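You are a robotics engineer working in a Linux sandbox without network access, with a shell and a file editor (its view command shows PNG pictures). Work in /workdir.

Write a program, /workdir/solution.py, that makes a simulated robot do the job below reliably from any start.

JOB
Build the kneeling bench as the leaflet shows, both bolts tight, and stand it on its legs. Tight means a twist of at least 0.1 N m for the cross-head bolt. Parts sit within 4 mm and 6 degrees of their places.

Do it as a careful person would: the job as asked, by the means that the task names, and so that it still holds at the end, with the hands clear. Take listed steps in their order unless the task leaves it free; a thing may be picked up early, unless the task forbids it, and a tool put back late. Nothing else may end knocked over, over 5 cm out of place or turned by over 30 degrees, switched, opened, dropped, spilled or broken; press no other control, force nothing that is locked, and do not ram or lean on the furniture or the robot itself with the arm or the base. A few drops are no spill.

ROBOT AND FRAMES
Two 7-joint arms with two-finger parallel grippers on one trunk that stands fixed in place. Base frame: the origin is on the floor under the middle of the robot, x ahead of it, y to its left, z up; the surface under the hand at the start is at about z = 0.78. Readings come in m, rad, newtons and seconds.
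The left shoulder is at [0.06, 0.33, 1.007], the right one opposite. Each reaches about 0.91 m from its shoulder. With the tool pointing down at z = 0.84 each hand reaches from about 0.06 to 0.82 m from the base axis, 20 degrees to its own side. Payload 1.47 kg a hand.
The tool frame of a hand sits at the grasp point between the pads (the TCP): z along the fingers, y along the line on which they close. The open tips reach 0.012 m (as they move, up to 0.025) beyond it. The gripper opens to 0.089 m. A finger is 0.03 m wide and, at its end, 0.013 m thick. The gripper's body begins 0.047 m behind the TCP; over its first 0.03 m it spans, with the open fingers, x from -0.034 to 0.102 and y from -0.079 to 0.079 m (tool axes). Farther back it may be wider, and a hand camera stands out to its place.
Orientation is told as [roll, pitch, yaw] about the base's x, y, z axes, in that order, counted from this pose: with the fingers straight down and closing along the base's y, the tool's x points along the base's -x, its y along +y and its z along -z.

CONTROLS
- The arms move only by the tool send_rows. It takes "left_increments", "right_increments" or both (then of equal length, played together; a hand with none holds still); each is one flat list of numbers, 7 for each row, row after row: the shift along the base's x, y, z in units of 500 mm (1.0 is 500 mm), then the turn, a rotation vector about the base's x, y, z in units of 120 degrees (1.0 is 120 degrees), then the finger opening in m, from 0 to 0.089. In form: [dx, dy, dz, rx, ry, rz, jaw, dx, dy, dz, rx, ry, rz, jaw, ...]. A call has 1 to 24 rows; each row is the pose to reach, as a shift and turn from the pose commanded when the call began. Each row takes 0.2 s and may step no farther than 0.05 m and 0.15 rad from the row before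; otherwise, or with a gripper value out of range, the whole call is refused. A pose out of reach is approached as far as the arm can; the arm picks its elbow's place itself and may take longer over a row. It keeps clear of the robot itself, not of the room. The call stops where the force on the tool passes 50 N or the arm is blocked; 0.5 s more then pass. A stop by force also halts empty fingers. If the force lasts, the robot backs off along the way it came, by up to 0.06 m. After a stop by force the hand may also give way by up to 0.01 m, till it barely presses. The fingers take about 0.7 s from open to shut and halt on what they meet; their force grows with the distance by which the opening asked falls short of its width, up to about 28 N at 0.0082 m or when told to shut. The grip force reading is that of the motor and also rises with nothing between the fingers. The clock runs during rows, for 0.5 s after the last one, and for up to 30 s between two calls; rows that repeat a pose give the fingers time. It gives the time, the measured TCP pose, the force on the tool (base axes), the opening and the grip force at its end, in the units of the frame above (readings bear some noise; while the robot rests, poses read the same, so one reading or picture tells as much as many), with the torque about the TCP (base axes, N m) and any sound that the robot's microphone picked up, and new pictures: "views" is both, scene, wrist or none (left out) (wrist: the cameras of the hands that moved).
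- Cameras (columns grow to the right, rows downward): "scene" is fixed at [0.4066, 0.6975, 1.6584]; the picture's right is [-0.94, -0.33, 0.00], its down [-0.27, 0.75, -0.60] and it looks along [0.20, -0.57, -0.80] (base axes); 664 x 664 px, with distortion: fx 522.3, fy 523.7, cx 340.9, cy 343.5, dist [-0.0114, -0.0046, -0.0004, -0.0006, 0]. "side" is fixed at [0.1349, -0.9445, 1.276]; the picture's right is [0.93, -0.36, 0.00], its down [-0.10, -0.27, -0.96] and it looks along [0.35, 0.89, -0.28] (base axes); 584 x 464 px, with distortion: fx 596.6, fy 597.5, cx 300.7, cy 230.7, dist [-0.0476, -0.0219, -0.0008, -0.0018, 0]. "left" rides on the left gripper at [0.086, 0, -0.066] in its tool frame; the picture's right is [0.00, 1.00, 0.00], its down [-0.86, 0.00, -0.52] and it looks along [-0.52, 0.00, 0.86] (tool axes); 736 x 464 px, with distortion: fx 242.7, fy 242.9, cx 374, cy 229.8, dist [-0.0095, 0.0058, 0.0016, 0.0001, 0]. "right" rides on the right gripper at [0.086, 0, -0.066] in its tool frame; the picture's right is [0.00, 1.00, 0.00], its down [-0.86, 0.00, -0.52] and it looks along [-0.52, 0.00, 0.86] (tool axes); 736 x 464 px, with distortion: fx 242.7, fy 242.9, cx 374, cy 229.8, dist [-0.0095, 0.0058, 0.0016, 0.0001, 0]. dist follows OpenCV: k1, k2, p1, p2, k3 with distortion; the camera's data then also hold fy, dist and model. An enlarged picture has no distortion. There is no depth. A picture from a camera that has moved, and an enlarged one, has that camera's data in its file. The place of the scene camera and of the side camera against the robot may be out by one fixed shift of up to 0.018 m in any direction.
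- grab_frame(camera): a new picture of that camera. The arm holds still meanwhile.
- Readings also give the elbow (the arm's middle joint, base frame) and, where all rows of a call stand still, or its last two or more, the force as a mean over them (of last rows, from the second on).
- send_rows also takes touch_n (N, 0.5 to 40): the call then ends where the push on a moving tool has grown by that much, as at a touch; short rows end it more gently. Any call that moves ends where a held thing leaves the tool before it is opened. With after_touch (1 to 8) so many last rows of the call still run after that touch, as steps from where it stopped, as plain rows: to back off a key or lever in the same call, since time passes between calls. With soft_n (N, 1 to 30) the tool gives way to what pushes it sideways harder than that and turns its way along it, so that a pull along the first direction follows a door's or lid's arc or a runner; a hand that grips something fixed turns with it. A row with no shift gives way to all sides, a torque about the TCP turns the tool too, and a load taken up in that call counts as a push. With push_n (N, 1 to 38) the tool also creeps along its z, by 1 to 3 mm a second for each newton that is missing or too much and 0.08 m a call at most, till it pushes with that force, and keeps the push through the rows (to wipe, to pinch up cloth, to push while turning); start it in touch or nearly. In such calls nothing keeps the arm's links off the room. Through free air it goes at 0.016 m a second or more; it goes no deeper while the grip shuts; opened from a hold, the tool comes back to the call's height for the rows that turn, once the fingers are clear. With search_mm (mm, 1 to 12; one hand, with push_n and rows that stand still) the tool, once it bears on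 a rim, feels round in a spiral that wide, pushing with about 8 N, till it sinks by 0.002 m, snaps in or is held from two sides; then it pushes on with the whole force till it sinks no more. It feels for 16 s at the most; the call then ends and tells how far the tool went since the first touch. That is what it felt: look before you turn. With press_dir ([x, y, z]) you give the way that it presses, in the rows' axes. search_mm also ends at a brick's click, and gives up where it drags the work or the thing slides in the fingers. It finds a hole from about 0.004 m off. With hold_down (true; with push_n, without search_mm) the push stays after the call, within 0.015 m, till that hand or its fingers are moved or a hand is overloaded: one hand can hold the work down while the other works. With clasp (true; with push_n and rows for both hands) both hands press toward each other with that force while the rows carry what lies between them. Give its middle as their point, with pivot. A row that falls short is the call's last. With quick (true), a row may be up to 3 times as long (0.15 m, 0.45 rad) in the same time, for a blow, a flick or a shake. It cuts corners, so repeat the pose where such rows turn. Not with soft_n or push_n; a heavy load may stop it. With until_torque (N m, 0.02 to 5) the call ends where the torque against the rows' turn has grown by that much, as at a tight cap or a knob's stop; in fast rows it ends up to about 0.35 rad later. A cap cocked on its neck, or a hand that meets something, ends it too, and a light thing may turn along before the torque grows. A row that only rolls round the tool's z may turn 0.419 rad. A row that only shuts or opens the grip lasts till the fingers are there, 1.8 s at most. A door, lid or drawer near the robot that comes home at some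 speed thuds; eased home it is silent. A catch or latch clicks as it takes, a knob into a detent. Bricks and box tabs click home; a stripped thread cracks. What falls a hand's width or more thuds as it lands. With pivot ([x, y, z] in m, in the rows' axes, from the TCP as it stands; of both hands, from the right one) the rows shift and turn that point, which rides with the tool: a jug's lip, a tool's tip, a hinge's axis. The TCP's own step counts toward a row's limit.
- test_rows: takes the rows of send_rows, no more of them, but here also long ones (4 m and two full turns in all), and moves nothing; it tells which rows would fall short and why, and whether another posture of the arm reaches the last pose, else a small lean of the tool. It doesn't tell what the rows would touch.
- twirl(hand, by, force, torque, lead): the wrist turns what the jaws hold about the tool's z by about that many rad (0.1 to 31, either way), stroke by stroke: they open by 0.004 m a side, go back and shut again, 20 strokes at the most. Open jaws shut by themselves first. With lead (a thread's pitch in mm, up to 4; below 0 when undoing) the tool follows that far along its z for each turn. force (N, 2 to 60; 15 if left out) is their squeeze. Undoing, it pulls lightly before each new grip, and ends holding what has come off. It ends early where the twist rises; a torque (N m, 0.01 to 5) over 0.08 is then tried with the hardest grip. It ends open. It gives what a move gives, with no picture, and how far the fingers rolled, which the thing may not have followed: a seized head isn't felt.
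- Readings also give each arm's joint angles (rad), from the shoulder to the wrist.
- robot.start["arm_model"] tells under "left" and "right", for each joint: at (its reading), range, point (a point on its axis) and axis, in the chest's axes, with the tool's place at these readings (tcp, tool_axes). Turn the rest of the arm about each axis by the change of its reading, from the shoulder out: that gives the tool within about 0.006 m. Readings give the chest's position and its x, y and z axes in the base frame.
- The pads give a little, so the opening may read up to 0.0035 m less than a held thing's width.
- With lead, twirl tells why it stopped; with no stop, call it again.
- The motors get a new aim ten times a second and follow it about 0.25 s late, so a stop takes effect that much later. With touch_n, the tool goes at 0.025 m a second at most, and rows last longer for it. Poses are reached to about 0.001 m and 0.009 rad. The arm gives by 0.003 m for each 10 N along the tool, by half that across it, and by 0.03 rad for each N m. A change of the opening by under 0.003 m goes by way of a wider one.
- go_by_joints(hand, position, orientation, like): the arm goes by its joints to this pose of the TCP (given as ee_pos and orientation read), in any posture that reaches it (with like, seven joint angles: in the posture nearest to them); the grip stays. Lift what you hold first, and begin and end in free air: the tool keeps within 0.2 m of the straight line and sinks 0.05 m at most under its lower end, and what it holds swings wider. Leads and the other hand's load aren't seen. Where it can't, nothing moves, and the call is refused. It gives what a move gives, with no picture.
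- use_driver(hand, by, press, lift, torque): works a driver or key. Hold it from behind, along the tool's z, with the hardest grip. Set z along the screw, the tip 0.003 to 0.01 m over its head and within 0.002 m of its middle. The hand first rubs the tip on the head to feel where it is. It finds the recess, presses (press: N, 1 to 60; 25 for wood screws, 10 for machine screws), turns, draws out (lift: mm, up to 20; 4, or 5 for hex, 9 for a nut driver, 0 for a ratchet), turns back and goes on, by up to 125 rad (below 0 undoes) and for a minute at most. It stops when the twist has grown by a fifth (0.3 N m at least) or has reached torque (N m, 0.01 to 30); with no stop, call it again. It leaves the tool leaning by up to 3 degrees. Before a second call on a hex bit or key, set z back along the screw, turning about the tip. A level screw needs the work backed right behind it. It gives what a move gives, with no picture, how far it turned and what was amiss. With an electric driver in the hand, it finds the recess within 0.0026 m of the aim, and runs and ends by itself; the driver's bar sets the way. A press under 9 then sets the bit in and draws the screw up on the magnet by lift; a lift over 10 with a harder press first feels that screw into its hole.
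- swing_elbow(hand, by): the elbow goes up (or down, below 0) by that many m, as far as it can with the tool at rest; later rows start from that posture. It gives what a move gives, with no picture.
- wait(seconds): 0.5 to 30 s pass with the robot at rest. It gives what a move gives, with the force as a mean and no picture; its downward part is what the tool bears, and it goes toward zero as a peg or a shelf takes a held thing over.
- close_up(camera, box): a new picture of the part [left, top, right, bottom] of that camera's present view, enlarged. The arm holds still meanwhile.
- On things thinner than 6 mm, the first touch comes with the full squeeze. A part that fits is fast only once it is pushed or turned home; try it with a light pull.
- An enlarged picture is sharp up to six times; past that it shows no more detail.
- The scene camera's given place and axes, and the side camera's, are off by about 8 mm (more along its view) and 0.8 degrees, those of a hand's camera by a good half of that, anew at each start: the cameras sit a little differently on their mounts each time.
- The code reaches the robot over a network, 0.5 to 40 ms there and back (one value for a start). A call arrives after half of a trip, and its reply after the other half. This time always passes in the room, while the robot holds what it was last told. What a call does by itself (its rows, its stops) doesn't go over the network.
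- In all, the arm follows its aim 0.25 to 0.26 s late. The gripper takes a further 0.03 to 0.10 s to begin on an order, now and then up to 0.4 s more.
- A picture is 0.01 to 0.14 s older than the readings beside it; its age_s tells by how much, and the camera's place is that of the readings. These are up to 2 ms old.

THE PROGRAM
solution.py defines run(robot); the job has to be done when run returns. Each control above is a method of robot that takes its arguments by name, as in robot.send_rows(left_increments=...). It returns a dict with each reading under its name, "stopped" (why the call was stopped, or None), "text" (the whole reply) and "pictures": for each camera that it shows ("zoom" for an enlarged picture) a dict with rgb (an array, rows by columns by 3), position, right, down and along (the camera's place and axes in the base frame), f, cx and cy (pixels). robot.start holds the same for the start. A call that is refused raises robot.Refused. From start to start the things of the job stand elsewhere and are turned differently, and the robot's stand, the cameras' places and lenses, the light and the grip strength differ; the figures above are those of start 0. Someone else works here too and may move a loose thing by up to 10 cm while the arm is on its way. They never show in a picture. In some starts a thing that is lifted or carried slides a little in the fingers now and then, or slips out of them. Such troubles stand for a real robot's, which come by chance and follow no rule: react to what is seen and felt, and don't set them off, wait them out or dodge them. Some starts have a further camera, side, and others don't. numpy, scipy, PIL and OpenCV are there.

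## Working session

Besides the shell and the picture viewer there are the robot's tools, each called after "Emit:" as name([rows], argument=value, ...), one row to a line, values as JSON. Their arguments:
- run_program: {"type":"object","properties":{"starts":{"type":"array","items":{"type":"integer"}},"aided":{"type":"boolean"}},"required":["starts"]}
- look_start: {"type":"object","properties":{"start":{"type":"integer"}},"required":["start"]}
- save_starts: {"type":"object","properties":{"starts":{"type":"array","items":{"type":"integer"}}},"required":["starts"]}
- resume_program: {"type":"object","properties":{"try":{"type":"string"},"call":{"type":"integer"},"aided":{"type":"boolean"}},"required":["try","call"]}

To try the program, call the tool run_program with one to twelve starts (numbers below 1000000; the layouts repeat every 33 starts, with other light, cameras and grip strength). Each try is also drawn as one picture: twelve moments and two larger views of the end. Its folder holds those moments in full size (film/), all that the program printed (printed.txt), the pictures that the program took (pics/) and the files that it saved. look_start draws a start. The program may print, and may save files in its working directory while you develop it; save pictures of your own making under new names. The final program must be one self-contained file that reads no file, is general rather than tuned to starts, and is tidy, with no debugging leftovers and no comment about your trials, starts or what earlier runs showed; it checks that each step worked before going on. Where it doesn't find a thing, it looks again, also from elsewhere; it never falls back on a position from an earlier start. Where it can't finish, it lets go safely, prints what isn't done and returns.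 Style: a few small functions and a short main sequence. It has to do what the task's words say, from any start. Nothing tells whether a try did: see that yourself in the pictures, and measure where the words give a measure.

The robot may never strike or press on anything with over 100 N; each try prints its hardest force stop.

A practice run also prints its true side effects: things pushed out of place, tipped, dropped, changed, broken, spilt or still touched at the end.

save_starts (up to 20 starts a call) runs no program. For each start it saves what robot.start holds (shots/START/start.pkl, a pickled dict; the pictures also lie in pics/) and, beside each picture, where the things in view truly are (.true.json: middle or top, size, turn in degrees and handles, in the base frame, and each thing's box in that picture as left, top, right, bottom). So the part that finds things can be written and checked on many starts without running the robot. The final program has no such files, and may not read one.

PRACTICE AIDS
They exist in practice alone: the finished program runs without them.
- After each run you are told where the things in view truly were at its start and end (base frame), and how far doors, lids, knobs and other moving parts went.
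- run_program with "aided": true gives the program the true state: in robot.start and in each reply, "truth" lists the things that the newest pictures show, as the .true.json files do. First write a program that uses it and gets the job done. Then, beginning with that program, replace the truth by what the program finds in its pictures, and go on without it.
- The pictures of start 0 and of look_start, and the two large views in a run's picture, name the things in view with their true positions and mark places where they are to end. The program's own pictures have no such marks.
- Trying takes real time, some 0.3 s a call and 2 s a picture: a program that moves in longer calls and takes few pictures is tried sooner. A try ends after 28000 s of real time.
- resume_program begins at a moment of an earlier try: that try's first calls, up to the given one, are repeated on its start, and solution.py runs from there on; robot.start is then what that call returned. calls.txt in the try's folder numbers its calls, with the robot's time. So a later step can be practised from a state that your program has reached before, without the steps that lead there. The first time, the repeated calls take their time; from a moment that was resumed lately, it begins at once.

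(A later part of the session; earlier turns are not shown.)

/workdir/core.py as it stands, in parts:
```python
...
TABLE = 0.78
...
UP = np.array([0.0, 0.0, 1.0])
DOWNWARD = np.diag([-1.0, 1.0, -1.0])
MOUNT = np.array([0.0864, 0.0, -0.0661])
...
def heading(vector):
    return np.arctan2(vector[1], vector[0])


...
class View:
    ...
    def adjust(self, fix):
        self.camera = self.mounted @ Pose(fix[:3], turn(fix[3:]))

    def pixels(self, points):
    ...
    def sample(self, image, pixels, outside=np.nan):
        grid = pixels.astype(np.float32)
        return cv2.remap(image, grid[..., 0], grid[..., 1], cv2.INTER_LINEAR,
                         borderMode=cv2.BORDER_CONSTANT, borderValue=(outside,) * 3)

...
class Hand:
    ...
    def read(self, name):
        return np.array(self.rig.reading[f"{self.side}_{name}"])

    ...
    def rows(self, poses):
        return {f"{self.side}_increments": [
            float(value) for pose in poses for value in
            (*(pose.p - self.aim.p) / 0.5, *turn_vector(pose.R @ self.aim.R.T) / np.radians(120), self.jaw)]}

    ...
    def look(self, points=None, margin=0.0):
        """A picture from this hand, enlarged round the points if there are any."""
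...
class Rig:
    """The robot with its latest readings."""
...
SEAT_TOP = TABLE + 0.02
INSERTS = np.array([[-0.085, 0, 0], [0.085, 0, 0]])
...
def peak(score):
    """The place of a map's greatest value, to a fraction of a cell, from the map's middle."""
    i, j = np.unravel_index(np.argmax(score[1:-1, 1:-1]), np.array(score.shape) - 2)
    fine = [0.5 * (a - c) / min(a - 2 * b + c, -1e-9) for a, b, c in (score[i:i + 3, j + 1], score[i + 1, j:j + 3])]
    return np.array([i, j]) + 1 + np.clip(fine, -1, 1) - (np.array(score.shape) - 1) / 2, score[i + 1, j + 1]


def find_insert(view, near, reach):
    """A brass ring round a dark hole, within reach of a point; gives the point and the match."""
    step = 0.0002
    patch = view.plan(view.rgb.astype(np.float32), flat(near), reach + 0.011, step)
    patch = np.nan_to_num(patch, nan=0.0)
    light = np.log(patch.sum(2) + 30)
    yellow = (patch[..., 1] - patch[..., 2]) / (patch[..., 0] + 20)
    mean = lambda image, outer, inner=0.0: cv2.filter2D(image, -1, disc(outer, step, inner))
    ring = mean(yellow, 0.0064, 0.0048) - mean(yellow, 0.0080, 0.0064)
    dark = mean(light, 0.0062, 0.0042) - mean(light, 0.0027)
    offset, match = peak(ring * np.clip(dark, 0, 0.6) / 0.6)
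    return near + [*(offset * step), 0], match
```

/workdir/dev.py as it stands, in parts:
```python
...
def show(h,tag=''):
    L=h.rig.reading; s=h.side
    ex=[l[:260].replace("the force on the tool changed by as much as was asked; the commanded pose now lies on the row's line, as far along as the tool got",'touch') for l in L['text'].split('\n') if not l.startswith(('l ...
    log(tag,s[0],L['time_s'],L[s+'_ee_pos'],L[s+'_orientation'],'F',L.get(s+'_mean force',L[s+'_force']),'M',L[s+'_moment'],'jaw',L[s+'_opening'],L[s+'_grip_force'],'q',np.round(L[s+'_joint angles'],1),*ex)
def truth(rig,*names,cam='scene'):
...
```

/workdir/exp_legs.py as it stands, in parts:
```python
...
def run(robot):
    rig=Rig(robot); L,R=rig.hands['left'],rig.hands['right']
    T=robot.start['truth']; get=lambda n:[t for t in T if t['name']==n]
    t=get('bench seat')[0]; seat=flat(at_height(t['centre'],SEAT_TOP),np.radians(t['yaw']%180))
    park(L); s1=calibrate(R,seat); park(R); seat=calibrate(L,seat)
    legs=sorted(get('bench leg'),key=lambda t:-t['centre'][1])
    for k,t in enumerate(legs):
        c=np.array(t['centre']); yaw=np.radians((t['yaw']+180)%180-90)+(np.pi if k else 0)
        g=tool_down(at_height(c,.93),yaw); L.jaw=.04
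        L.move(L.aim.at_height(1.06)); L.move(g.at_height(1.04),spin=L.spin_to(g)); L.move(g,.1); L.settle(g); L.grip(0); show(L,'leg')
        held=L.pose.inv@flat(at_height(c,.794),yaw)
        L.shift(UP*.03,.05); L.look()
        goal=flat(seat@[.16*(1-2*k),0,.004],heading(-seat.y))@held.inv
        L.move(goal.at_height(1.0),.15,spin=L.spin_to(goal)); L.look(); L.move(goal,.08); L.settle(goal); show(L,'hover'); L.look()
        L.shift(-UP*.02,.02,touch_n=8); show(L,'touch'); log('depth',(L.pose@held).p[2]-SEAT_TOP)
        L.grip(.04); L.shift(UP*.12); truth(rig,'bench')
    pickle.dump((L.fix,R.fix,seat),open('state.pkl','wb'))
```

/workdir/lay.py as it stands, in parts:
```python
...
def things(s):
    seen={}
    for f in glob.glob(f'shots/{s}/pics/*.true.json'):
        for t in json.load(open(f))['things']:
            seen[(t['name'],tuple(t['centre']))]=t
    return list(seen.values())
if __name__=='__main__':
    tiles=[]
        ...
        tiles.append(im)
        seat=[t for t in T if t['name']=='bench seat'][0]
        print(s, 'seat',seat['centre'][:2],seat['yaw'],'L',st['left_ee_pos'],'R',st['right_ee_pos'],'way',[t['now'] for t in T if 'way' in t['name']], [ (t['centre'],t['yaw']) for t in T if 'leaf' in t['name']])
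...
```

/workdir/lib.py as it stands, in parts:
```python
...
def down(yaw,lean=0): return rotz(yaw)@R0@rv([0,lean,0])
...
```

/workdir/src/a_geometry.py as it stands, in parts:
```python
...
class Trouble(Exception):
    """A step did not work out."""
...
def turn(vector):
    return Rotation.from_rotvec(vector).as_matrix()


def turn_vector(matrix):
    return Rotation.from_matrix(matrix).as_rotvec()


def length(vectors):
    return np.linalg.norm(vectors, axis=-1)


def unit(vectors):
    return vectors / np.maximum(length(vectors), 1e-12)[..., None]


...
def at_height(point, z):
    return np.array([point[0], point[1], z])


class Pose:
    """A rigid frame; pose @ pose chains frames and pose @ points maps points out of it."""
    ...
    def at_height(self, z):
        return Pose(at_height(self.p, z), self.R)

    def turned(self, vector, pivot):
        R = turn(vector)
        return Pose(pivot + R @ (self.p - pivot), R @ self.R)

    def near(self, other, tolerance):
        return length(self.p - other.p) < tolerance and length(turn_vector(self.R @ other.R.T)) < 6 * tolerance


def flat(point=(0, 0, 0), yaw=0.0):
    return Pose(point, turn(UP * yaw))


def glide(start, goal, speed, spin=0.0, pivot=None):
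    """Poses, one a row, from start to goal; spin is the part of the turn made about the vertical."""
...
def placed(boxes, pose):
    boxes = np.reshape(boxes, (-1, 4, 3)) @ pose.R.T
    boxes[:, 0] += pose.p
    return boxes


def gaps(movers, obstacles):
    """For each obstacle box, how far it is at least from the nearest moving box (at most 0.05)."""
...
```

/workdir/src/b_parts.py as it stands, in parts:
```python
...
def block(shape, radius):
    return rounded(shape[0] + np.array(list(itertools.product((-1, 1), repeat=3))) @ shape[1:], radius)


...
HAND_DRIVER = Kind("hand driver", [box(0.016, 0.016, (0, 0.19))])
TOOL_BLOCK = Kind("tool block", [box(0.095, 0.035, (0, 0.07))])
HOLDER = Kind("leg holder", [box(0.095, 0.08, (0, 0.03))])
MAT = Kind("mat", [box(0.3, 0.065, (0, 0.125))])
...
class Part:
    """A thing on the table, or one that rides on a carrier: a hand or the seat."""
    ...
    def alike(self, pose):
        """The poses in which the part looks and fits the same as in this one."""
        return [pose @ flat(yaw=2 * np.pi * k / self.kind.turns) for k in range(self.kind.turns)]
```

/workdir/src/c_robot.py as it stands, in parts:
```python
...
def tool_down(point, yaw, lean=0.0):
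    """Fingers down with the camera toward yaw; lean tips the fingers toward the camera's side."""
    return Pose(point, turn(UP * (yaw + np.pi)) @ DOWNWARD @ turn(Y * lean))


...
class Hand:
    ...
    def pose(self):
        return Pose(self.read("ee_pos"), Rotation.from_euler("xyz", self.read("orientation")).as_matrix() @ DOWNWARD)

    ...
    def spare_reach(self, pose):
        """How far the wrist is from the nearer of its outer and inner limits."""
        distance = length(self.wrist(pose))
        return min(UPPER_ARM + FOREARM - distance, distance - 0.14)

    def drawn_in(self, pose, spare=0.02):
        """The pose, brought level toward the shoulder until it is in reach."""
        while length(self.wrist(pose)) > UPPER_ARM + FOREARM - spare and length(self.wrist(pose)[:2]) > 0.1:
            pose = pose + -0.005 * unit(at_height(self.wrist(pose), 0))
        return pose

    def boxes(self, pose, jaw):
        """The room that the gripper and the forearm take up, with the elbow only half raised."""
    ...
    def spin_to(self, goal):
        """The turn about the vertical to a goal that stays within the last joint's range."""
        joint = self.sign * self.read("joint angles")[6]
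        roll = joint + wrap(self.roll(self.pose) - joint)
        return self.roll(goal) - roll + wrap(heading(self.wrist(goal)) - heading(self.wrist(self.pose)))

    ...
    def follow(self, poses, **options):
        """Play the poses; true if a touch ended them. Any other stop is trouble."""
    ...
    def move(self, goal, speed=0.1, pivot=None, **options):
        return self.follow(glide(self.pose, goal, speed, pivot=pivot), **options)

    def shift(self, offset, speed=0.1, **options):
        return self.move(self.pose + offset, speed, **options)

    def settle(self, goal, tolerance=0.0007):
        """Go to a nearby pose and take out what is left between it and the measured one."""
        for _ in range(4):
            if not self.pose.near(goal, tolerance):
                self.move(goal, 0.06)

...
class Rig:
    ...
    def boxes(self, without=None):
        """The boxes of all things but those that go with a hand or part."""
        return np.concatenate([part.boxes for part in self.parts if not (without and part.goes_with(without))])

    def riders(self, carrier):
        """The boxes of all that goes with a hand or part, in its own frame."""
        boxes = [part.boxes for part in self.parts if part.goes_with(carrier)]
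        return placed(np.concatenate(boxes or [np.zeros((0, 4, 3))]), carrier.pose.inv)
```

```bash
cd /workdir && cat > src/d_plan.py <<'EOF'

# ---------------------------------------------------------------- choosing grips and ways

TRAVEL, CARRY = 1.05, TABLE + 0.065
Plan = namedtuple("Plan", "cost hand grip ways")


def pinch(point, yaw, lean, aside=0.0):
    """A grip, and its cost, whose lowest fingertip corner is level with a point that lies aside in the pads."""
    tool = tool_down((0, 0, 0), yaw, lean)
    rise = FINGER_HALF * abs(np.sin(lean)) + aside * np.sin(lean)
    return tool + (point + UP * rise - tool @ [aside, 0, FINGERTIP]), 8 * lean ** 2


def strain(hand, poses, jaw, obstacles):
    """How awkward some poses are for a hand; infinite if one is out of reach or touches something."""
    reach = np.array([hand.spare_reach(pose) for pose in poses])
    roll = np.abs([hand.roll(pose) for pose in poses])
    if reach.min() < 0.005 or roll.max() > 2.7:
        return np.inf
    free = gaps(np.concatenate([hand.boxes(pose, jaw) for pose in poses]), obstacles)
    if free.min() < 0.0015:
        return np.inf
    return (0.02 / reach.min()) ** 2 + (roll.max() / 2.3) ** 4 + np.sum((0.008 / free) ** 2)


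def best_way(hand, part, grip, ways):
    """Of several ways (lists of a part's poses) the one that suits a grip best, after its cost."""
    others = hand.rig.boxes(part)
    return min(((strain(hand, [pose @ grip for pose in way], part.kind.jaw,
                        np.concatenate([others, placed(part.kind.boxes, way[0])])), way) for way in ways),
               key=lambda option: option[0], default=(np.inf, None))


def choose(rig, part, grips, *stations):
    """The hand and grip that serve best at all stations, each of which offers several ways."""
    best = Plan(np.inf, None, None, None)
    for (grip, cost), hand in itertools.product(sorted(grips, key=lambda grip: grip[1]), rig.hands):
        ways = []
        for station in stations:
            if cost < best.cost:
                extra, way = best_way(hand, part, grip, station)
                cost, ways = cost + extra, ways + [way]
        if cost < best.cost:
            best = Plan(cost, hand, grip, ways)
    return best


def upright_ways(part, pose, rise):
    return [[alike, alike + UP * rise / 2, alike + UP * rise] for alike in part.alike(pose)]


def detours():
    """Ways round things, cheapest first: extra height, a shift of the midpoint, the share of the turn before it."""
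    sides = [np.zeros(3)] + [far * flat(yaw=k * np.pi / 4).x for far in (0.08, 0.16, 0.26) for k in range(8)]
    options = itertools.product((0, 0.03, 0.06, 0.1, 0.14, 0.18, 0.23), sides, (0.5, 0, 1))
    return sorted(options, key=lambda option: 2.5 * option[0] + length(option[1]) + 0.06 * abs(option[2] - 0.5))


def route(hand, goal):
    """Poses that take a hand, with what it holds, to a goal in reach and clear of all things."""
    start, load, obstacles = hand.pose, hand.rig.riders(hand), hand.rig.boxes(hand)
    free = lambda pose: gaps(np.concatenate([hand.boxes(pose, hand.jaw), placed(load, pose)]), obstacles)
    need = np.minimum(0.022, np.minimum(free(start), free(goal)) - 0.002)
    spin, speed = hand.spin_to(goal), 0.14 if len(load) else 0.22
    swing = turn_vector(goal.R @ (turn(UP * spin) @ start.R).T)
    if len(load):
        hanging = placed(load, start)
        floor = CARRY + start.p[2] - (hanging[:, 0, 2] - np.abs(hanging[:, 1:, 2]).sum(1)).min()
    else:
        floor = TRAVEL if length((goal.p - start.p)[:2]) > 0.12 else max(start.p[2], goal.p[2])
    for rise, side, share in detours():
        first, last = (hand.drawn_in(end.at_height(max(end.p[2], floor + rise)), 0.004) for end in (start, goal))
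        R = turn(share * swing) @ turn(UP * share * spin) @ start.R
        middle = hand.drawn_in(Pose((first.p + last.p) / 2 + side, R))
        legs = ((start, first, 0), (first, middle, spin * share), (middle, last, spin * (1 - share)), (last, goal, 0))
        poses = [pose for a, b, part in legs if not a.near(b, 1e-4) for pose in glide(a, b, speed, part)]
        mixed = [pose for k in (3, 1, 5, 0, 2, 4) for pose in poses[k::6]]
        if all(hand.spare_reach(pose) > 0 and np.all(free(pose) >= need) for pose in mixed):
            return poses
    raise Trouble(f"no free way for the {hand.side} hand")


def park(hand):
    if not hand.pose.near(hand.rest, 0.03):
        hand.follow(route(hand, hand.rest))


def travel(hand, goal):
    park(hand.other)
    hand.follow(route(hand, goal))

EOF
cat > src/f_steps.py <<'EOF'

# ---------------------------------------------------------------- picking up and putting in

def approach(rig, part, plan_for, rise):
    """Bring the best hand over a part, looking again until the part is where it was thought to be."""
    for _ in range(5):
        plan = plan_for()
        if plan.hand is None:
            raise Trouble(f"no hand can get at the {part.kind.name}")
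        plan.hand.jaw, expected = part.kind.jaw, plan.ways[0][0]
        part.put(expected, part.carrier)
        travel(plan.hand, expected @ plan.grip + UP * rise)
        sight(plan.hand, part)
        if part.pose.near(expected, 0.008):
            return plan
    raise Trouble(f"the {part.kind.name} does not stay in its place")


def close_on(hand, part, grip, width):
    """Go down to a grip and shut the fingers, which centre the part between them."""
    goal = part.pose @ grip
    hand.settle(goal.at_height(hand.pose.p[2]), 0.0015)
    if hand.move(goal + UP * 0.002, 0.025, touch_n=6):
        raise Trouble(f"the fingers met something above the {part.kind.name}")
    hand.settle(goal)
    hand.grip(0)
    if not -0.004 < hand.opening - width < 0.003:
        raise Trouble(f"the fingers did not close on the {part.kind.name}")
    part.put(hand.pose @ grip.inv + level_error(hand, goal), hand)


def level_error(hand, goal):
    """What the hand is off its goal, but for the closing direction."""
    error = goal.p - hand.pose.p
    return error - (error @ hand.pose.y) * hand.pose.y


def pick(rig, part, plan_for, rise, lift):
    plan = approach(rig, part, plan_for, rise)
    close_on(plan.hand, part, plan.grip, part.kind.width)
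    plan.hand.shift(UP * lift, 0.05)
    sight_held(plan.hand)
    return plan


def bring(hand, goal_for):
    """Carry the held part to a place, and check both its hold and the seat once more there."""
    travel(hand, goal_for() @ hand.held.local.inv)
    sight_held(hand)
    sight_seat(hand)


def insert(hand, goal, back, force, offsets, slack):
    """Push the held part to a goal from back of it; where it meets the rim, try again a little aside."""
    part = hand.held
    for offset in offsets:
        hand.settle((goal + offset + back) @ part.local.inv)
        touched = hand.move((goal + offset + slack * -unit(back)) @ part.local.inv, 0.025, touch_n=force)
        if (part.pose.p - goal.p) @ unit(back) < 0.4 * length(back):
            return touched
        hand.shift(0.005 * unit(back), 0.03)
        sight_held(hand)
    raise Trouble(f"the {part.kind.name} does not go in")


def let_go(hand, pose, carrier, rise):
    """Open the fingers on a part that now rests in a pose, and draw them up."""
    part = hand.held
    hand.grip(part.kind.jaw)
    part.put(pose, carrier)
    hand.shift(UP * rise)


def around(a, b):
    """Offsets in a plane, nearest first."""
    return [i * a + j * b for i, j in ((0, 0), (1, 0), (-1, 0), (0, 1), (0, -1), (1, 1), (-1, 1), (1, -1), (-1, -1),
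                                      (2, 0), (-2, 0), (0, 2), (0, -2))]


def next_move(parts, places, plan_for):
    """The part and place to begin with, so that all parts can be brought to a place each."""
    cost = {(i, j): plan_for(part, place).cost for i, part in enumerate(parts) for j, place in enumerate(places)}
    pairs = min((list(enumerate(order)) for order in itertools.permutations(range(len(places)), len(parts))),
                key=lambda pairs: sum(min(cost[pair], 1e3) for pair in pairs))
    i, j = min(pairs, key=cost.get)
    return parts[i], places[j]


def open_places(rig, kind, places):
    """The loose parts of a kind, and the places on the seat that none of them has yet."""
    fitted = [part.local.p for part in rig.all(kind) if part.carrier]
    return ([part for part in rig.all(kind) if not part.carrier],
            [place for place in places if all(length(place - other) > 0.03 for other in fitted)])


# ---------------------------------------------------------------- the steps of the leaflet

def set_legs(rig):
    """Both legs go into their slots with the tall edge away from the robot."""
    seat = rig.one(SEAT)
    grips = [pinch(UP * depth, yaw, lean) for yaw in (np.pi / 2, -np.pi / 2)
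             for depth, lean in ((0.112, 0), (0.118, 0.15), (0.124, 0.3), (0.118, -0.15), (0.124, -0.3), (0.13, 0.45))]
    plan_for = lambda leg, slot: choose(rig, leg, grips, upright_ways(leg, leg.pose, 0.075),
                                        upright_ways(leg, seat.pose @ Pose(slot), 0.075))
    while open_places(rig, LEG, SLOTS)[0]:
        leg, slot = next_move(*open_places(rig, LEG, SLOTS), plan_for)
        hand = pick(rig, leg, lambda: plan_for(leg, slot), 0.075, 0.05).hand
        bring(hand, lambda: seat.pose @ Pose(slot + UP * 0.045))
        goal = seat.pose @ Pose(slot)
        insert(hand, goal, UP * (SLOT_DEPTH + 0.004), 7, around(0.0016 * goal.y, 0.0012 * goal.x), 0.004)
        let_go(hand, goal, seat, 0.075)
        confirm(hand, leg)


def bar_grips(offsets, sides, leans):
    return [pinch(np.array([offset, 0, -0.0055]), side, lean) for offset in offsets for side in sides for lean in leans]


def in_mortise(end, along):
    """The bar's pose on the seat with its middle so far along, coming from one end (-1 or 1)."""
    return flat([-end * along, 0, MORTISE], 0 if end < 0 else np.pi)


def start_bar(rig):
    """Push the bar through the first leg, by way of the seat if the hand for that cannot reach it."""
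    seat, bar = rig.one(SEAT), rig.one(BAR)
    tip, overhang = BAR_BOX[1, 0], 0.1
    outside, through = SLOTS[0, 0] - LEG_FACE - tip, SLOTS[0, 0] - 0.075 + overhang
    clear = lambda pose, gap: gaps(placed(BAR.boxes, pose), rig.boxes(bar)).min() > gap
    lanes = lambda: [[seat.pose @ in_mortise(end, along) for along in (outside - 0.02, through)] for end in (-1, 1)
                     if clear(seat.pose @ in_mortise(end, outside - 0.02), 0.006)]
    plan_from = lambda pose: choose(rig, bar, bar_grips([-overhang], [np.pi], (0, -0.15)),
                                    upright_ways(bar, pose, 0.06), lanes())
    if plan_from(bar.pose).cost > 40:
        spots = [flat([0, y, 0.009], yaw) for y in (0.02, 0.04) for yaw in (0.8, 0.95, 1.1, np.pi / 2, -0.8, -0.95, -1.1)]
        spot = min((spot for spot in spots if clear(seat.pose @ spot + UP * 0.01, 0.006)),
                   key=lambda spot: plan_from(seat.pose @ spot).cost + spot_cost(rig, spot), default=None)
        if spot is None:
            raise Trouble("no room to pass the locking bar on")
        grips = [(grip, cost + 40 * abs(grip.p[0])) for grip, cost in bar_grips((0, -0.04, -0.08), (0, np.pi), (0, 0.2, -0.2))]
        plan = pick(rig, bar, lambda: choose(rig, bar, grips, upright_ways(bar, bar.pose, 0.06),
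                                             upright_ways(bar, seat.pose @ spot, 0.05)), 0.06, 0.05)
        spot = seat.pose.inv @ plan.ways[1][0]
        bring(plan.hand, lambda: seat.pose @ spot + UP * 0.045)
        insert(plan.hand, seat.pose @ spot, UP * 0.006, 3, [np.zeros(3)], 0.006)
        let_go(plan.hand, seat.pose @ spot, None, 0.06)
    plan = pick(rig, bar, lambda: plan_from(bar.pose), 0.06, 0.035)
    hand, end = plan.hand, np.sign((seat.pose.inv @ plan.ways[1][0]).p[0])
    bring(hand, lambda: seat.pose @ in_mortise(end, outside - 0.02))
    thread_bar(hand, end, outside, through)
    droop = np.arctan2(BAR_RESTS - 0.009, through + tip - SLOTS[0, 0] - LEG_FACE)
    rests = (seat.pose @ in_mortise(end, through) + UP * (BAR_RESTS - MORTISE))
    let_go(hand, rests.turned(rests.y * droop, seat.pose @ [end * (0.16 - LEG_FACE), 0, 0.01]), seat, 0.06)


def spot_cost(rig, spot):
    bar = rig.one(BAR)
    return np.sum((0.01 / gaps(placed(BAR.boxes, rig.one(SEAT).pose @ spot + UP * 0.02), rig.boxes(bar))) ** 2)


def thread_bar(hand, end, touching, along):
    """Feel the held bar's nose into the mortise that it is about to touch, and push it on."""
    seat = hand.rig.one(SEAT)
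    entered = seat.pose @ in_mortise(end, min(touching + 0.014, along))
    insert(hand, entered, -0.02 * entered.x, 2.5, around(0.002 * UP, 0.002 * entered.y), 0)
    if hand.shift(entered.x * ((seat.pose @ in_mortise(end, along)).p - hand.held.pose.p) @ entered.x * entered.x, 0.025, touch_n=3):
        raise Trouble("the locking bar jams")


def centre_bar(rig):
    """Draw the bar on from between the legs, stroke by stroke, until its holes lie over the inserts."""
    seat, bar = rig.one(SEAT), rig.one(BAR)
    for _ in range(6):
        end = -np.sign(bar.local.x[0])
        along = -end * bar.local.p[0]
        if length(bar.local @ BAR_HOLES - in_mortise(end, 0) @ BAR_HOLES)[:].max() < 0.0016 and along > -0.005:
            return
        goal = min(0.0, along + 0.118)
        middle = -(along + goal) / 2
        grips = (bar_grips([middle + 0.026], [np.pi], [0]) + bar_grips([middle - 0.026], [0], [0]))
        plan = approach(rig, bar, lambda: choose(rig, bar, grips, [[bar.pose, bar.pose + UP * 0.06]],
                                                 [[seat.pose @ in_mortise(end, goal)]]), 0.06)
        hand = plan.hand
        close_on(hand, bar, plan.grip, BAR.width)
        sight_held(hand)
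        along = -end * (seat.pose.inv @ bar.pose).p[0]
        hand.settle(seat.pose @ in_mortise(end, along) @ bar.local.inv)
        touching = SLOTS[1, 0] - LEG_FACE - BAR_BOX[1, 0]
        if along < touching - 0.006 < goal:
            if hand.move(seat.pose @ in_mortise(end, touching - 0.006) @ bar.local.inv, 0.025, touch_n=3):
                raise Trouble("the locking bar jams")
            thread_bar(hand, end, touching, goal)
        rests = seat.pose @ in_mortise(end, goal) + UP * (BAR_RESTS - MORTISE)
        hand.settle(rests @ bar.local.inv + UP * 0.0005, 0.0004)
        let_go(hand, rests, seat, 0.06)
        sight_bar(hand)
    raise Trouble("the bar's holes do not come over the inserts")


def fit_bar(rig):
    if not rig.one(BAR).carrier:
        start_bar(rig)
    centre_bar(rig)


def set_bolts(rig):
    """Both bolts go through the bar's holes onto the inserts."""
    seat, bar = rig.one(SEAT), rig.one(BAR)
    grips = [pinch(-0.0075 * UP, 0, lean, -0.018 * lean) for lean in (0, 0.15, 0.3, 0.45)]
    holes = [at_height(hole, BOLT_LOOSE) for hole in bar.local @ BAR_HOLES]
    plan_for = lambda bolt, hole: choose(rig, bolt, grips, upright_ways(bolt, bolt.pose, 0.05),
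                                         upright_ways(bolt, seat.pose @ Pose(hole), 0.05))
    while open_places(rig, BOLT, holes)[0]:
        bolt, hole = next_move(*open_places(rig, BOLT, holes), plan_for)
        plan = pick(rig, bolt, lambda: plan_for(bolt, hole), 0.05, 0.03)
        hand, place = plan.hand, seat.pose.inv @ plan.ways[1][0]
        bring(hand, lambda: seat.pose @ place + UP * 0.045)
        goal = seat.pose @ place
        insert(hand, goal, UP * 0.033, 3, around(0.001 * goal.x, 0.001 * goal.y), 0.002)
        let_go(hand, goal, seat, 0.05)
        confirm(hand, bolt)


def drive(hand, bolt):
    """Set the driver's tip in a bolt's head and lean on it, which runs the motor, until it sinks no more."""
    driver = hand.held
    hand.settle(driver.pose + (bolt.pose.p + UP * 0.005 - driver.pose.p) - 0 * UP @ np.zeros((3, 3)) and None)


def tighten(rig):
    pass

EOF
```

```text
(no output)
```

```bash
cd /workdir && python - <<'EOF'
s=open('src/f_steps.py').read()
s=s[:s.index('def drive(hand, bolt):')]
s=s.replace('''    if hand.shift(entered.x * ((seat.pose @ in_mortise(end, along)).p - hand.held.pose.p) @ entered.x * entered.x, 0.025, touch_n=3):
        raise Trouble("the locking bar jams")
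''','''    slide_bar(hand, end, along)


def slide_bar(hand, end, along):
    goal = hand.rig.one(SEAT).pose @ in_mortise(end, along)
    if hand.shift(((goal.p - hand.held.pose.p) @ goal.x) * goal.x, 0.025, touch_n=3):
        raise Trouble("the locking bar jams")
''')
s=s.replace('''            if hand.move(seat.pose @ in_mortise(end, touching - 0.006) @ bar.local.inv, 0.025, touch_n=3):
                raise Trouble("the locking bar jams")
''','''            slide_bar(hand, end, touching - 0.006)
''')
s=s.replace("[:].max()",".max()")
s+='''def drive(hand, bolt):
    """Set the driver's tip in a bolt's head and lean on it, which runs the motor, until it sinks no more."""
    driver = hand.held
    for offset in around(0.0012 * X, 0.0012 * Y)[:5]:
        hand.settle(flat(bolt.pose.p + offset + UP * 0.004, heading(driver.pose.x)) @ driver.local.inv)
        hand.shift(-UP * 0.016, 0.02, touch_n=3)
        for push in range(10):
            before = hand.pose.p[2]
            hand.follow([hand.pose] * 8, push_n=11, press_dir=list(-UP))
            if push and before - hand.pose.p[2] < 0.0004:
                break
        hand.shift(UP * 0.03, 0.04)
        sight_held(hand)
        if is_tight(hand, bolt):
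            return
    raise Trouble("a bolt does not draw tight")


def tighten(rig):
    """The electric driver draws both bolts tight and goes back into its block."""
    driver = rig.one(DRIVER)
    loose = [bolt for bolt in rig.all(BOLT) if bolt.local.p[2] > BOLT_TIGHT + 0.002]
    grips = [pinch(UP * depth, 0, lean) for depth, lean in ((0.1625, 0), (0.165, 0.12), (0.167, 0.24))]
    over = lambda bolt: upright_ways(bolt, bolt.pose, 0.03)
    plan = pick(rig, driver, lambda: choose(rig, driver, grips, upright_ways(driver, driver.pose, 0.085),
                                            *map(over, loose)), 0.075, 0.085)
    hand, home = plan.hand, flat(at_height(driver.pose.p, DRIVER_TIP), heading(driver.pose.x))
    for bolt in sorted(loose, key=lambda bolt: -length(bolt.pose.p - home.p)):
        way = best_way(hand, driver, plan.grip, over(bolt))[1]
        bring(hand, lambda: Pose(bolt.pose.p + UP * 0.03, way[0].R))
        drive(hand, bolt)
    travel(hand, (home + UP * 0.09) @ driver.local.inv)
    sight_held(hand)
    insert(hand, home, UP * 0.07, 6, around(0.002 * X, 0.002 * Y), 0.006)
    let_go(hand, home, None, 0.075)


# ---------------------------------------------------------------- turning the bench over

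ON_SIDE, STANDING = np.radians(95.9), np.radians(172.1)
PROFILE = np.array([(0, y, z) for y, z in ((0.08, 0), (-0.08, 0), (0.08, -0.02), (-0.08, -0.02),
                                           (0.065, 0.144), (-0.065, 0.162))])


def rolled(base, angle, clear=0.0):
    """The seat's frame with the bench rolled toward the robot by an angle, centred over a place on the table."""
    R = turn(-angle * X)
    outline = PROFILE @ R.T
    return base @ Pose([0, -(outline[:, 1].min() + outline[:, 1].max()) / 2, clear - outline[:, 2].min()], R)


def can_follow(hand, poses):
    sparse = [poses[round(k)] for k in np.linspace(0, len(poses) - 1, 24)]
    return "every row is in reach" in hand.rig.robot.test_rows(**hand.rows(sparse))["text"]


def roll_options(rig, base, angles, grips, back):
    """Ways to roll the bench through some angles that touch nothing: cost, hand, grip and where it ends."""
    seat = rig.one(SEAT)
    bench, others = rig.riders(seat), rig.boxes(seat)[1:]
    for along, across, yaw in itertools.product((0, 0.04, -0.04), (0, -0.02, -0.04), (0, 0.15, -0.15)):
        shift = np.array([along, across, 0])
        poses = roll_poses(base, shift, yaw, angles)[::3]
        free = gaps(np.concatenate([placed(bench, pose) for pose in poses[1:]]), others)
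        if free.min() < 0.004:
            continue
        for hand, (grip, cost) in itertools.product(rig.hands, grips):
            tool = [pose @ grip for pose in poses]
            tool += [tool[0] + UP * 0.08, tool[-1] @ Pose(-UP * back)]
            reach = min(hand.spare_reach(pose) for pose in tool)
            room = gaps(np.concatenate([hand.boxes(pose, 0.05) for pose in tool]), others)
            if reach > 0.005 and room.min() > 0.004:
                cost += (0.03 / reach) ** 2 + np.sum((0.01 / free) ** 2) + 12 * length(shift) + 5 * abs(yaw)
                yield cost + (hand.roll(tool[0]) / 2.3) ** 4, hand, grip, shift, yaw


def roll_poses(base, shift, yaw, angles):
    shares = np.linspace(0, 1, 25)
    return [rolled(base @ flat(share * shift, share * yaw), angles[0] + share * (angles[1] - angles[0]), 0.007)
            for share in shares]


def roll_bench(rig, start, end, short, grips, width, back):
    """Lift the bench a little, roll it from one resting angle almost to the next, and set it down."""
    seat = rig.one(SEAT)
    base = lambda: seat.pose @ rolled(Pose(), start).inv
    for hand in rig.hands:
        park(hand)
    for _, hand, grip, shift, yaw in sorted(roll_options(rig, base(), (start, end - short), grips, back),
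                                            key=lambda option: option[0])[:60]:
        hand.jaw, above = width + 0.022, seat.pose @ grip + UP * 0.08
        tool = [pose @ grip for pose in roll_poses(base(), shift, yaw, (start, end - short))]
        if can_follow(hand, route(hand, above) + tool + glide(tool[-1], tool[-1] @ Pose(-UP * back), 0.05)):
            break
    else:
        raise Trouble("no hand can turn the bench")
    travel(hand, above)
    sight_bench(hand, start)
    place = base()
    close_on(hand, seat, grip, width)
    poses = [pose @ seat.local.inv for pose in roll_poses(place, shift, yaw, (start, end - short))]
    hand.settle(poses[0], 0.0015)
    hand.follow(poses[1:])
    hand.shift(-UP * 0.03, 0.02, touch_n=6)
    hand.grip(width + 0.022)
    seat.put(rolled(place @ flat(shift, yaw), end))
    hand.shift(-back * hand.pose.z, 0.05)
    hand.move(hand.drawn_in(hand.pose.at_height(TRAVEL + 0.03)))


def stand_up(rig):
    """Two quarter turns toward the robot: by the bar onto its side, then by the seat's edge onto its legs."""
    seat = rig.one(SEAT)
    if seat.pose.z[2] > 0.5:
        grips = [pinch(UP * 0.0035, yaw, lean) for yaw in (0, np.pi) for lean in (0, 0.2, -0.2)]
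        roll_bench(rig, 0, ON_SIDE, 0.05, grips, BAR.width, 0.04)
    edge = Pose([0, -0.08, -0.01], turn(X * np.pi / 2))
    grips = [(edge @ grip, cost / 3) for grip, cost in
             (pinch(-UP * depth, yaw, lean) for yaw in (0, np.pi)
              for depth, lean in ((0.056, 0), (0.05, 0.25), (0.05, -0.25), (0.044, 0.5), (0.044, -0.5)))]
    roll_bench(rig, ON_SIDE, STANDING, 0.015, grips, 0.02, 0.065)

'''
open('src/f_steps.py','w').write(s)
EOF
cat > src/e_sight.py <<'EOF'

# ---------------------------------------------------------------- finding things

def disc(radius, step, inner=0.0):
    n = int(radius / step) + 2
    r = np.hypot(*np.mgrid[-n:n + 1, -n:n + 1]) * step
    weights = np.clip((radius - r) / step + 0.5, 0, 1) * (np.clip((r - inner) / step + 0.5, 0, 1) if inner else 1)
    return (weights / weights.sum()).astype(np.float32)


def peak(score):
    """The place of a map's greatest value, to a fraction of a cell, from the map's middle."""
    i, j = np.unravel_index(np.argmax(score[1:-1, 1:-1]), np.array(score.shape) - 2)
    fine = [0.5 * (a - c) / min(a - 2 * b + c, -1e-9) for a, b, c in (score[i:i + 3, j + 1], score[i + 1, j:j + 3])]
    return np.array([i, j]) + 1 + np.clip(fine, -1, 1) - (np.array(score.shape) - 1) / 2, score[i + 1, j + 1]


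def grid(frame, half, step):
    """Points on a frame's x-y plane, with rows along x."""
    xs, ys = (np.arange(-round(h / step), round(h / step) + 1) * step for h in np.broadcast_to(half, 2))
    return frame.p + xs[:, None, None] * frame.x + ys[None, :, None] * frame.y


def find_insert(view, near, reach):
    """A brass ring round a dark hole, within reach of a point; gives the point and the match."""
    step = 0.0002
    patch = np.nan_to_num(view.sample(view.rgb.astype(np.float32), grid(flat(near), reach + 0.011, step)))
    light = np.log(patch.sum(2) + 30)
    yellow = (patch[..., 1] - patch[..., 2]) / (patch[..., 0] + 20)
    mean = lambda image, outer, inner=0.0: cv2.filter2D(image, -1, disc(outer, step, inner))
    ring = mean(yellow, 0.0064, 0.0048) - mean(yellow, 0.0080, 0.0064)
    dark = mean(light, 0.0062, 0.0042) - mean(light, 0.0027)
    offset, match = peak(ring * np.clip(dark, 0, 0.6) / 0.6)
    return near + [*(offset * step), 0], match


def lookout(hand, point, height, roll, lean):
    """A pose in reach with the hand's camera about over a point."""
    tool = tool_down(at_height(point, height), heading(point - hand.shoulder) + roll, lean)
    return hand.drawn_in(tool + -0.03 * at_height(tool.x, 0), 0.03)


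def calibrate(hand):
    """Find how the hand's camera sits on its mount, and the seat, from four views of the two inserts."""
    seat, seen = hand.rig.one(SEAT), []
    for roll, height in ((-2.0, 1.08), (-0.7, 1.05), (0.7, 1.1), (2.0, 1.05))[::hand.sign]:
        travel(hand, lookout(hand, seat.pose.p, height, roll, 0))
        view = hand.look(seat.pose @ INSERTS, 0.03)
        for insert in INSERTS:
            point, match = find_insert(view, seat.pose @ insert, 0.015)
            if match > 0.03:
                seen.append((view, insert, view.pixels(point)))

    def errors(x):
        pose = flat([x[6], x[7], SEAT_TOP + x[9]], x[8])
        for view, _, _ in seen:
            view.adjust(x[:6])
        misses = [1000 * (view.pixels(pose @ insert) - pixel) / view.f for view, insert, pixel in seen]
        return np.r_[np.ravel(misses), 150 * x[9], 75 * x[:3], 40 * x[3:6]]

    start = np.r_[hand.fix, seat.pose.p[:2], heading(seat.pose.x), 0]
    result = least_squares(errors, start, x_scale=0.001, loss="soft_l1", f_scale=2.0)
    hand.fix = result.x[:6]
    seat.put(flat([*result.x[6:8], SEAT_TOP], result.x[8]))
    return result, len(seen)


def survey_views(hand):
    """Pictures straight down on the table behind the seat, on a hand's own side."""
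    seat, views = hand.rig.one(SEAT), []
    spots = ((0.03, -0.2), (0.2, -0.4), (0.4, -0.15)) if hand.sign > 0 else ((0.02, -0.33), (-0.15, -0.3), (-0.32, -0.08))
    for spot in spots:
        point = seat.pose @ [*spot, 0]
        travel(hand, lookout(hand, point, 1.12, 0, 0.54))
        middle = at_height(hand.pose @ MOUNT + 0.1 * at_height(hand.pose.x, 0), TABLE)
        views += [hand.look(), hand.look(middle, 0.22)]
    return views

EOF
cat > src/g_main.py <<'EOF'

# ---------------------------------------------------------------- the job

def get_ready(rig):
    for hand in rig.hands:
        hand.move(hand.drawn_in(hand.pose.at_height(max(hand.pose.p[2], 1.1))))
    for hand in rig.hands:
        park(hand)
    find_seat(rig)
    views = []
    for hand in rig.hands[::-1]:
        calibrate(hand)
        views += survey_views(hand)
    survey(rig, views)


STEPS = (("finding the parts", get_ready), ("the legs", set_legs), ("the locking bar", fit_bar),
         ("the bolts", set_bolts), ("tightening the bolts", tighten), ("standing the bench up", stand_up))


def run(robot):
    rig = Rig(robot)
    for name, step in STEPS:
        step(rig)
    for hand in rig.hands:
        park(hand)
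EOF
cat > build.sh <<'EOF'
#!/bin/bash
cat /workdir/src/*.py > /workdir/core.py
EOF
./build.sh && python -c "import core"
cat > fake.py <<'EOF'
"""kinematic dry run of the planner on saved layouts"""
import sys,pickle,time,traceback
import numpy as np, core
from core import *
from lay import things
from scipy.spatial.transform import Rotation as Ro
def from_truth(t):
    n=t['name']; c=np.array(t['centre']); y=np.radians(t.get('yaw',0))
    if n=='bench seat':
        y=y if np.sin(y)>0 else y+np.pi
        return Part(SEAT,flat(at_height(c,SEAT_TOP),y))
    if n=='bench leg': return Part(LEG,flat(at_height(c,LEG_FOOT),y+np.pi))
    if n=='locking bar': return Part(BAR,flat(at_height(c,TABLE+.009),y))
    if n=='cross-head bolt': return Part(BOLT,flat(at_height(c,TABLE+.039),0))
    if n=='electric cross screwdriver': return Part(DRIVER,flat(at_height(c,DRIVER_TIP),y))
    if n=='cross screwdriver': return Part(HAND_DRIVER,flat(at_height(c,DRIVER_TIP),y))
    if n=='tool block': return Part(TOOL_BLOCK,flat(at_height(c,TABLE),y))
    if n=='leg holder': return Part(HOLDER,flat(at_height(c,TABLE),y))
def complete(parts):
    k=lambda K:[p for p in parts if p.kind is K]
    seat=k(SEAT)[0].pose
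    if not k(DRIVER): parts+= [Part(DRIVER,(seat@flat([.36,0,0])).at_height(DRIVER_TIP)),Part(HAND_DRIVER,(seat@flat([.36,-.083,0])).at_height(DRIVER_TIP))]
    if not k(TOOL_BLOCK):
        a,b=k(DRIVER)[0].pose.p,k(HAND_DRIVER)[0].pose.p; parts.append(Part(TOOL_BLOCK,flat(at_height((a+b)/2,TABLE),heading(b-a))))
    if not k(HOLDER):
        a,b=sorted(k(LEG),key=lambda l:-(l.pose.p@seat.x)); d=unit(b.pose.p-a.pose.p); parts.append(Part(HOLDER,flat(at_height(a.pose.p+.06*d,TABLE),heading(d))))
    return parts
class Fake:
    def __init__(s,n):
        s.start=pickle.load(open(f'shots/{n}/start.pkl','rb')); s.r=dict(s.start); s.t=0; s.calls=0; s.trace=[]
    def send_rows(s,touch_n=None,push_n=None,press_dir=None,**kw):
        for h in s.rig.hands:
            inc=kw.get(h.side+'_increments')
            if inc is None: continue
            inc=np.reshape(inc,(-1,7)); assert len(inc)<=24
            P=h.pose; prev=P
            for r in inc:
                Q=Pose(P.p+r[:3]*.5,turn(r[3:6]*np.radians(120))@P.R)
                assert length(Q.p-prev.p)<=.05 and length(turn_vector(Q.R@prev.R.T))<=.15,('step',length(Q.p-prev.p)); prev=Q
                assert h.spare_reach(Q)>-.003,('reach',h.side,Q.p)
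                s.trace.append((h.side,Q))
            s.r=dict(s.r); s.r[h.side+'_ee_pos']=list(Q.p); s.r[h.side+'_orientation']=list(Ro.from_matrix(Q.R@DOWNWARD).as_euler('xyz'))
            s.r[h.side+'_opening']=r[6] if r[6]>0 else s.width
            q=list(s.r[h.side+'_joint angles']); q[6]=h.sign*h.roll(Q); s.r[h.side+'_joint angles']=q
            s.t+=len(inc)*.2+.5; s.calls+=1
        s.r['stopped']=None
        return s.r
    def test_rows(s,**kw): return {'text':'every row is in reach'}
def dry(n,parts=None,verbose=True):
    f=Fake(n); rig=Rig(f); f.rig=rig; out=[]
    rig.parts+=parts or complete([p for p in map(from_truth,{(t['name'],tuple(np.round(t['centre'],2))):t for t in things(n)}.values()) if p])
    for name in 'sight sight_held sight_seat confirm sight_bar sight_bench'.split(): setattr(core,name,lambda *a:None)
    core.is_tight=lambda *a:True
    def close_on(hand,part,grip,width):
        f.width=width; P=part.pose@grip
        out.append(f"{part.kind.name[:3]}:{hand.side[0]} ln{np.arccos(min(1,-P.z[2])):.2f} r{hand.roll(P):.1f} s{hand.spare_reach(P)*1000:.0f}")
        old(hand,part,grip,width)
    old=dry.close_on; core.close_on=close_on
    t=time.time()
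    try:
        for h in rig.hands: h.move(h.drawn_in(h.pose.at_height(max(h.pose.p[2],1.1))))
        for name,step in STEPS[1:]: step(rig)
        res='ok'
    except Exception as e:
        res='FAIL '+repr(e)+(traceback.format_exc()[-600:] if not isinstance(e,Trouble) else '')
    if verbose: print(n,res,f't={f.t:.0f} calls={f.calls} cpu={time.time()-t:.0f}',' | '.join(out),flush=True)
    return res
dry.close_on=core.close_on
if __name__=='__main__':
    for n in map(int,sys.argv[1:]): dry(n)
EOF
python fake.py 0 1 6
```

```text
0 ok t=340 calls=145 cpu=29 leg:l ln0.15 r0.6 s100 | leg:l ln0.15 r0.7 s59 | loc:l ln0.00 r-0.2 s153 | loc:r ln0.15 r1.5 s175 | loc:r ln0.05 r0.8 s190 | loc:r ln0.00 r0.8 s164 | bol:l ln0.00 r-0.0 s151 | bol:l ln0.00 r0.0 s71 | ele:l ln0.00 r-0.2 s249 | sea:r ln0.00 r0.7 s141 | sea:r ln0.10 r0.8 s93
1 ok t=367 calls=152 cpu=31 leg:r ln0.15 r-0.5 s132 | leg:r ln0.15 r-0.4 s159 | loc:l ln0.00 r0.4 s135 | loc:r ln0.15 r1.3 s44 | loc:r ln0.05 r1.3 s62 | loc:l ln0.00 r-0.4 s170 | bol:r ln0.00 r1.4 s220 | bol:r ln0.00 r0.9 s224 | ele:r ln0.00 r-1.0 s100 | sea:l ln0.00 r-0.4 s156 | sea:l ln0.10 r-0.5 s119
6 ok t=338 calls=145 cpu=29 leg:l ln0.15 r0.4 s198 | leg:l ln0.15 r0.4 s95 | loc:l ln0.00 r0.0 s188 | loc:r ln0.15 r1.2 s213 | loc:r ln0.05 r0.7 s233 | loc:r ln0.00 r0.7 s248 | bol:l ln0.00 r0.1 s127 | bol:l ln0.00 r-0.9 s163 | ele:l ln0.00 r-0.3 s178 | sea:r ln0.00 r0.6 s222 | sea:r ln0.10 r0.7 s176
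```

```bash
cd /workdir && sed -i 's/((0.112, 0), (0.118, 0.15), (0.124, 0.3), (0.118, -0.15), (0.124, -0.3), (0.13, 0.45))/((0.117, 0), (0.12, 0.15), (0.124, 0.3), (0.12, -0.15), (0.124, -0.3), (0.13, 0.45))/; s/bar_grips(\[-overhang\], \[np.pi\], (0, -0.15))/bar_grips([-overhang], [np.pi], [-0.18])/' src/f_steps.py && ./build.sh && python -m cProfile -s cumtime fake.py 6 | head -40 | cut -c1-150
```

```text
6 ok t=339 calls=145 cpu=29 leg:l ln0.00 r0.3 s160 | leg:l ln0.00 r0.5 s134 | loc:l ln0.00 r0.0 s188 | loc:r ln0.18 r1.2 s210 | loc:r ln0.05 r0.7 s233
         14386297 function calls (14281983 primitive calls) in 30.571 seconds

   Ordered by: cumulative time

   ncalls  tottime  percall  cumtime  percall filename:lineno(function)
    528/1    0.013    0.000   30.574   30.574 {built-in method builtins.exec}
        1    0.000    0.000   30.574   30.574 fake.py:1(<module>)
        1    0.000    0.000   28.549   28.549 fake.py:49(dry)
    15910    0.860    0.000   17.238    0.001 core.py:300(boxes)
36355/19965    0.035    0.000   12.781    0.001 {built-in method builtins.min}
      428    0.004    0.000   12.565    0.029 core.py:423(best_way)
     3428    0.075    0.000   12.377    0.004 core.py:426(<genexpr>)
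       27    0.005    0.000   12.366    0.458 core.py:431(choose)
     3000    0.134    0.000   12.000    0.004 core.py:411(strain)
        1    0.000    0.000   10.673   10.673 core.py:776(set_bolts)
    15910    0.270    0.000   10.544    0.001 core.py:214(gripper_boxes)
   159111    2.433    0.000   10.179    0.000 core.py:98(box)
        7    0.001    0.000   10.117    1.445 core.py:781(<lambda>)
        1    0.000    0.000    8.903    8.903 core.py:904(stand_up)
        2    0.001    0.000    8.902    4.451 core.py:876(roll_bench)
139765/91603    0.163    0.000    8.658    0.000 {built-in method builtins.sorted}
      546    0.072    0.000    8.362    0.015 core.py:850(roll_options)
        4    0.000    0.000    8.203    2.051 core.py:646(next_move)
       20    0.001    0.000    6.489    0.324 core.py:485(travel)
       27    0.079    0.003    6.086    0.225 core.py:456(route)
        7    0.000    0.000    5.194    0.742 core.py:604(pick)
        9    0.000    0.000    5.102    0.567 core.py:570(approach)
    46567    1.702    0.000    5.036    0.000 numeric.py:1556(cross)
       72    0.012    0.000    4.838    0.067 __init__.py:1(<module>)
        1    0.000    0.000    4.180    4.180 core.py:770(fit_bar)
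        1    0.000    0.000    3.928    3.928 core.py:690(start_bar)
        8    0.000    0.000    3.679    0.460 core.py:612(bring)
      688    0.004    0.000    3.657    0.005 {built-in method builtins.all}
     2699    0.033    0.000    3.655    0.001 core.py:475(<genexpr>)
     2123    0.032    0.000    3.506    0.002 core.py:459(<lambda>)
        1    0.000    0.000    3.126    3.126 core.py:812(tighten)
   139701    0.851    0.000    3.003    0.000 numeric.py:1482(moveaxis)
   176269    0.357    0.000    2.828    0.000 core.py:30(length)
   159115    0.187    0.000    2.770    0.000 {method 'mean' of 'numpy.ndarray' objects}
```

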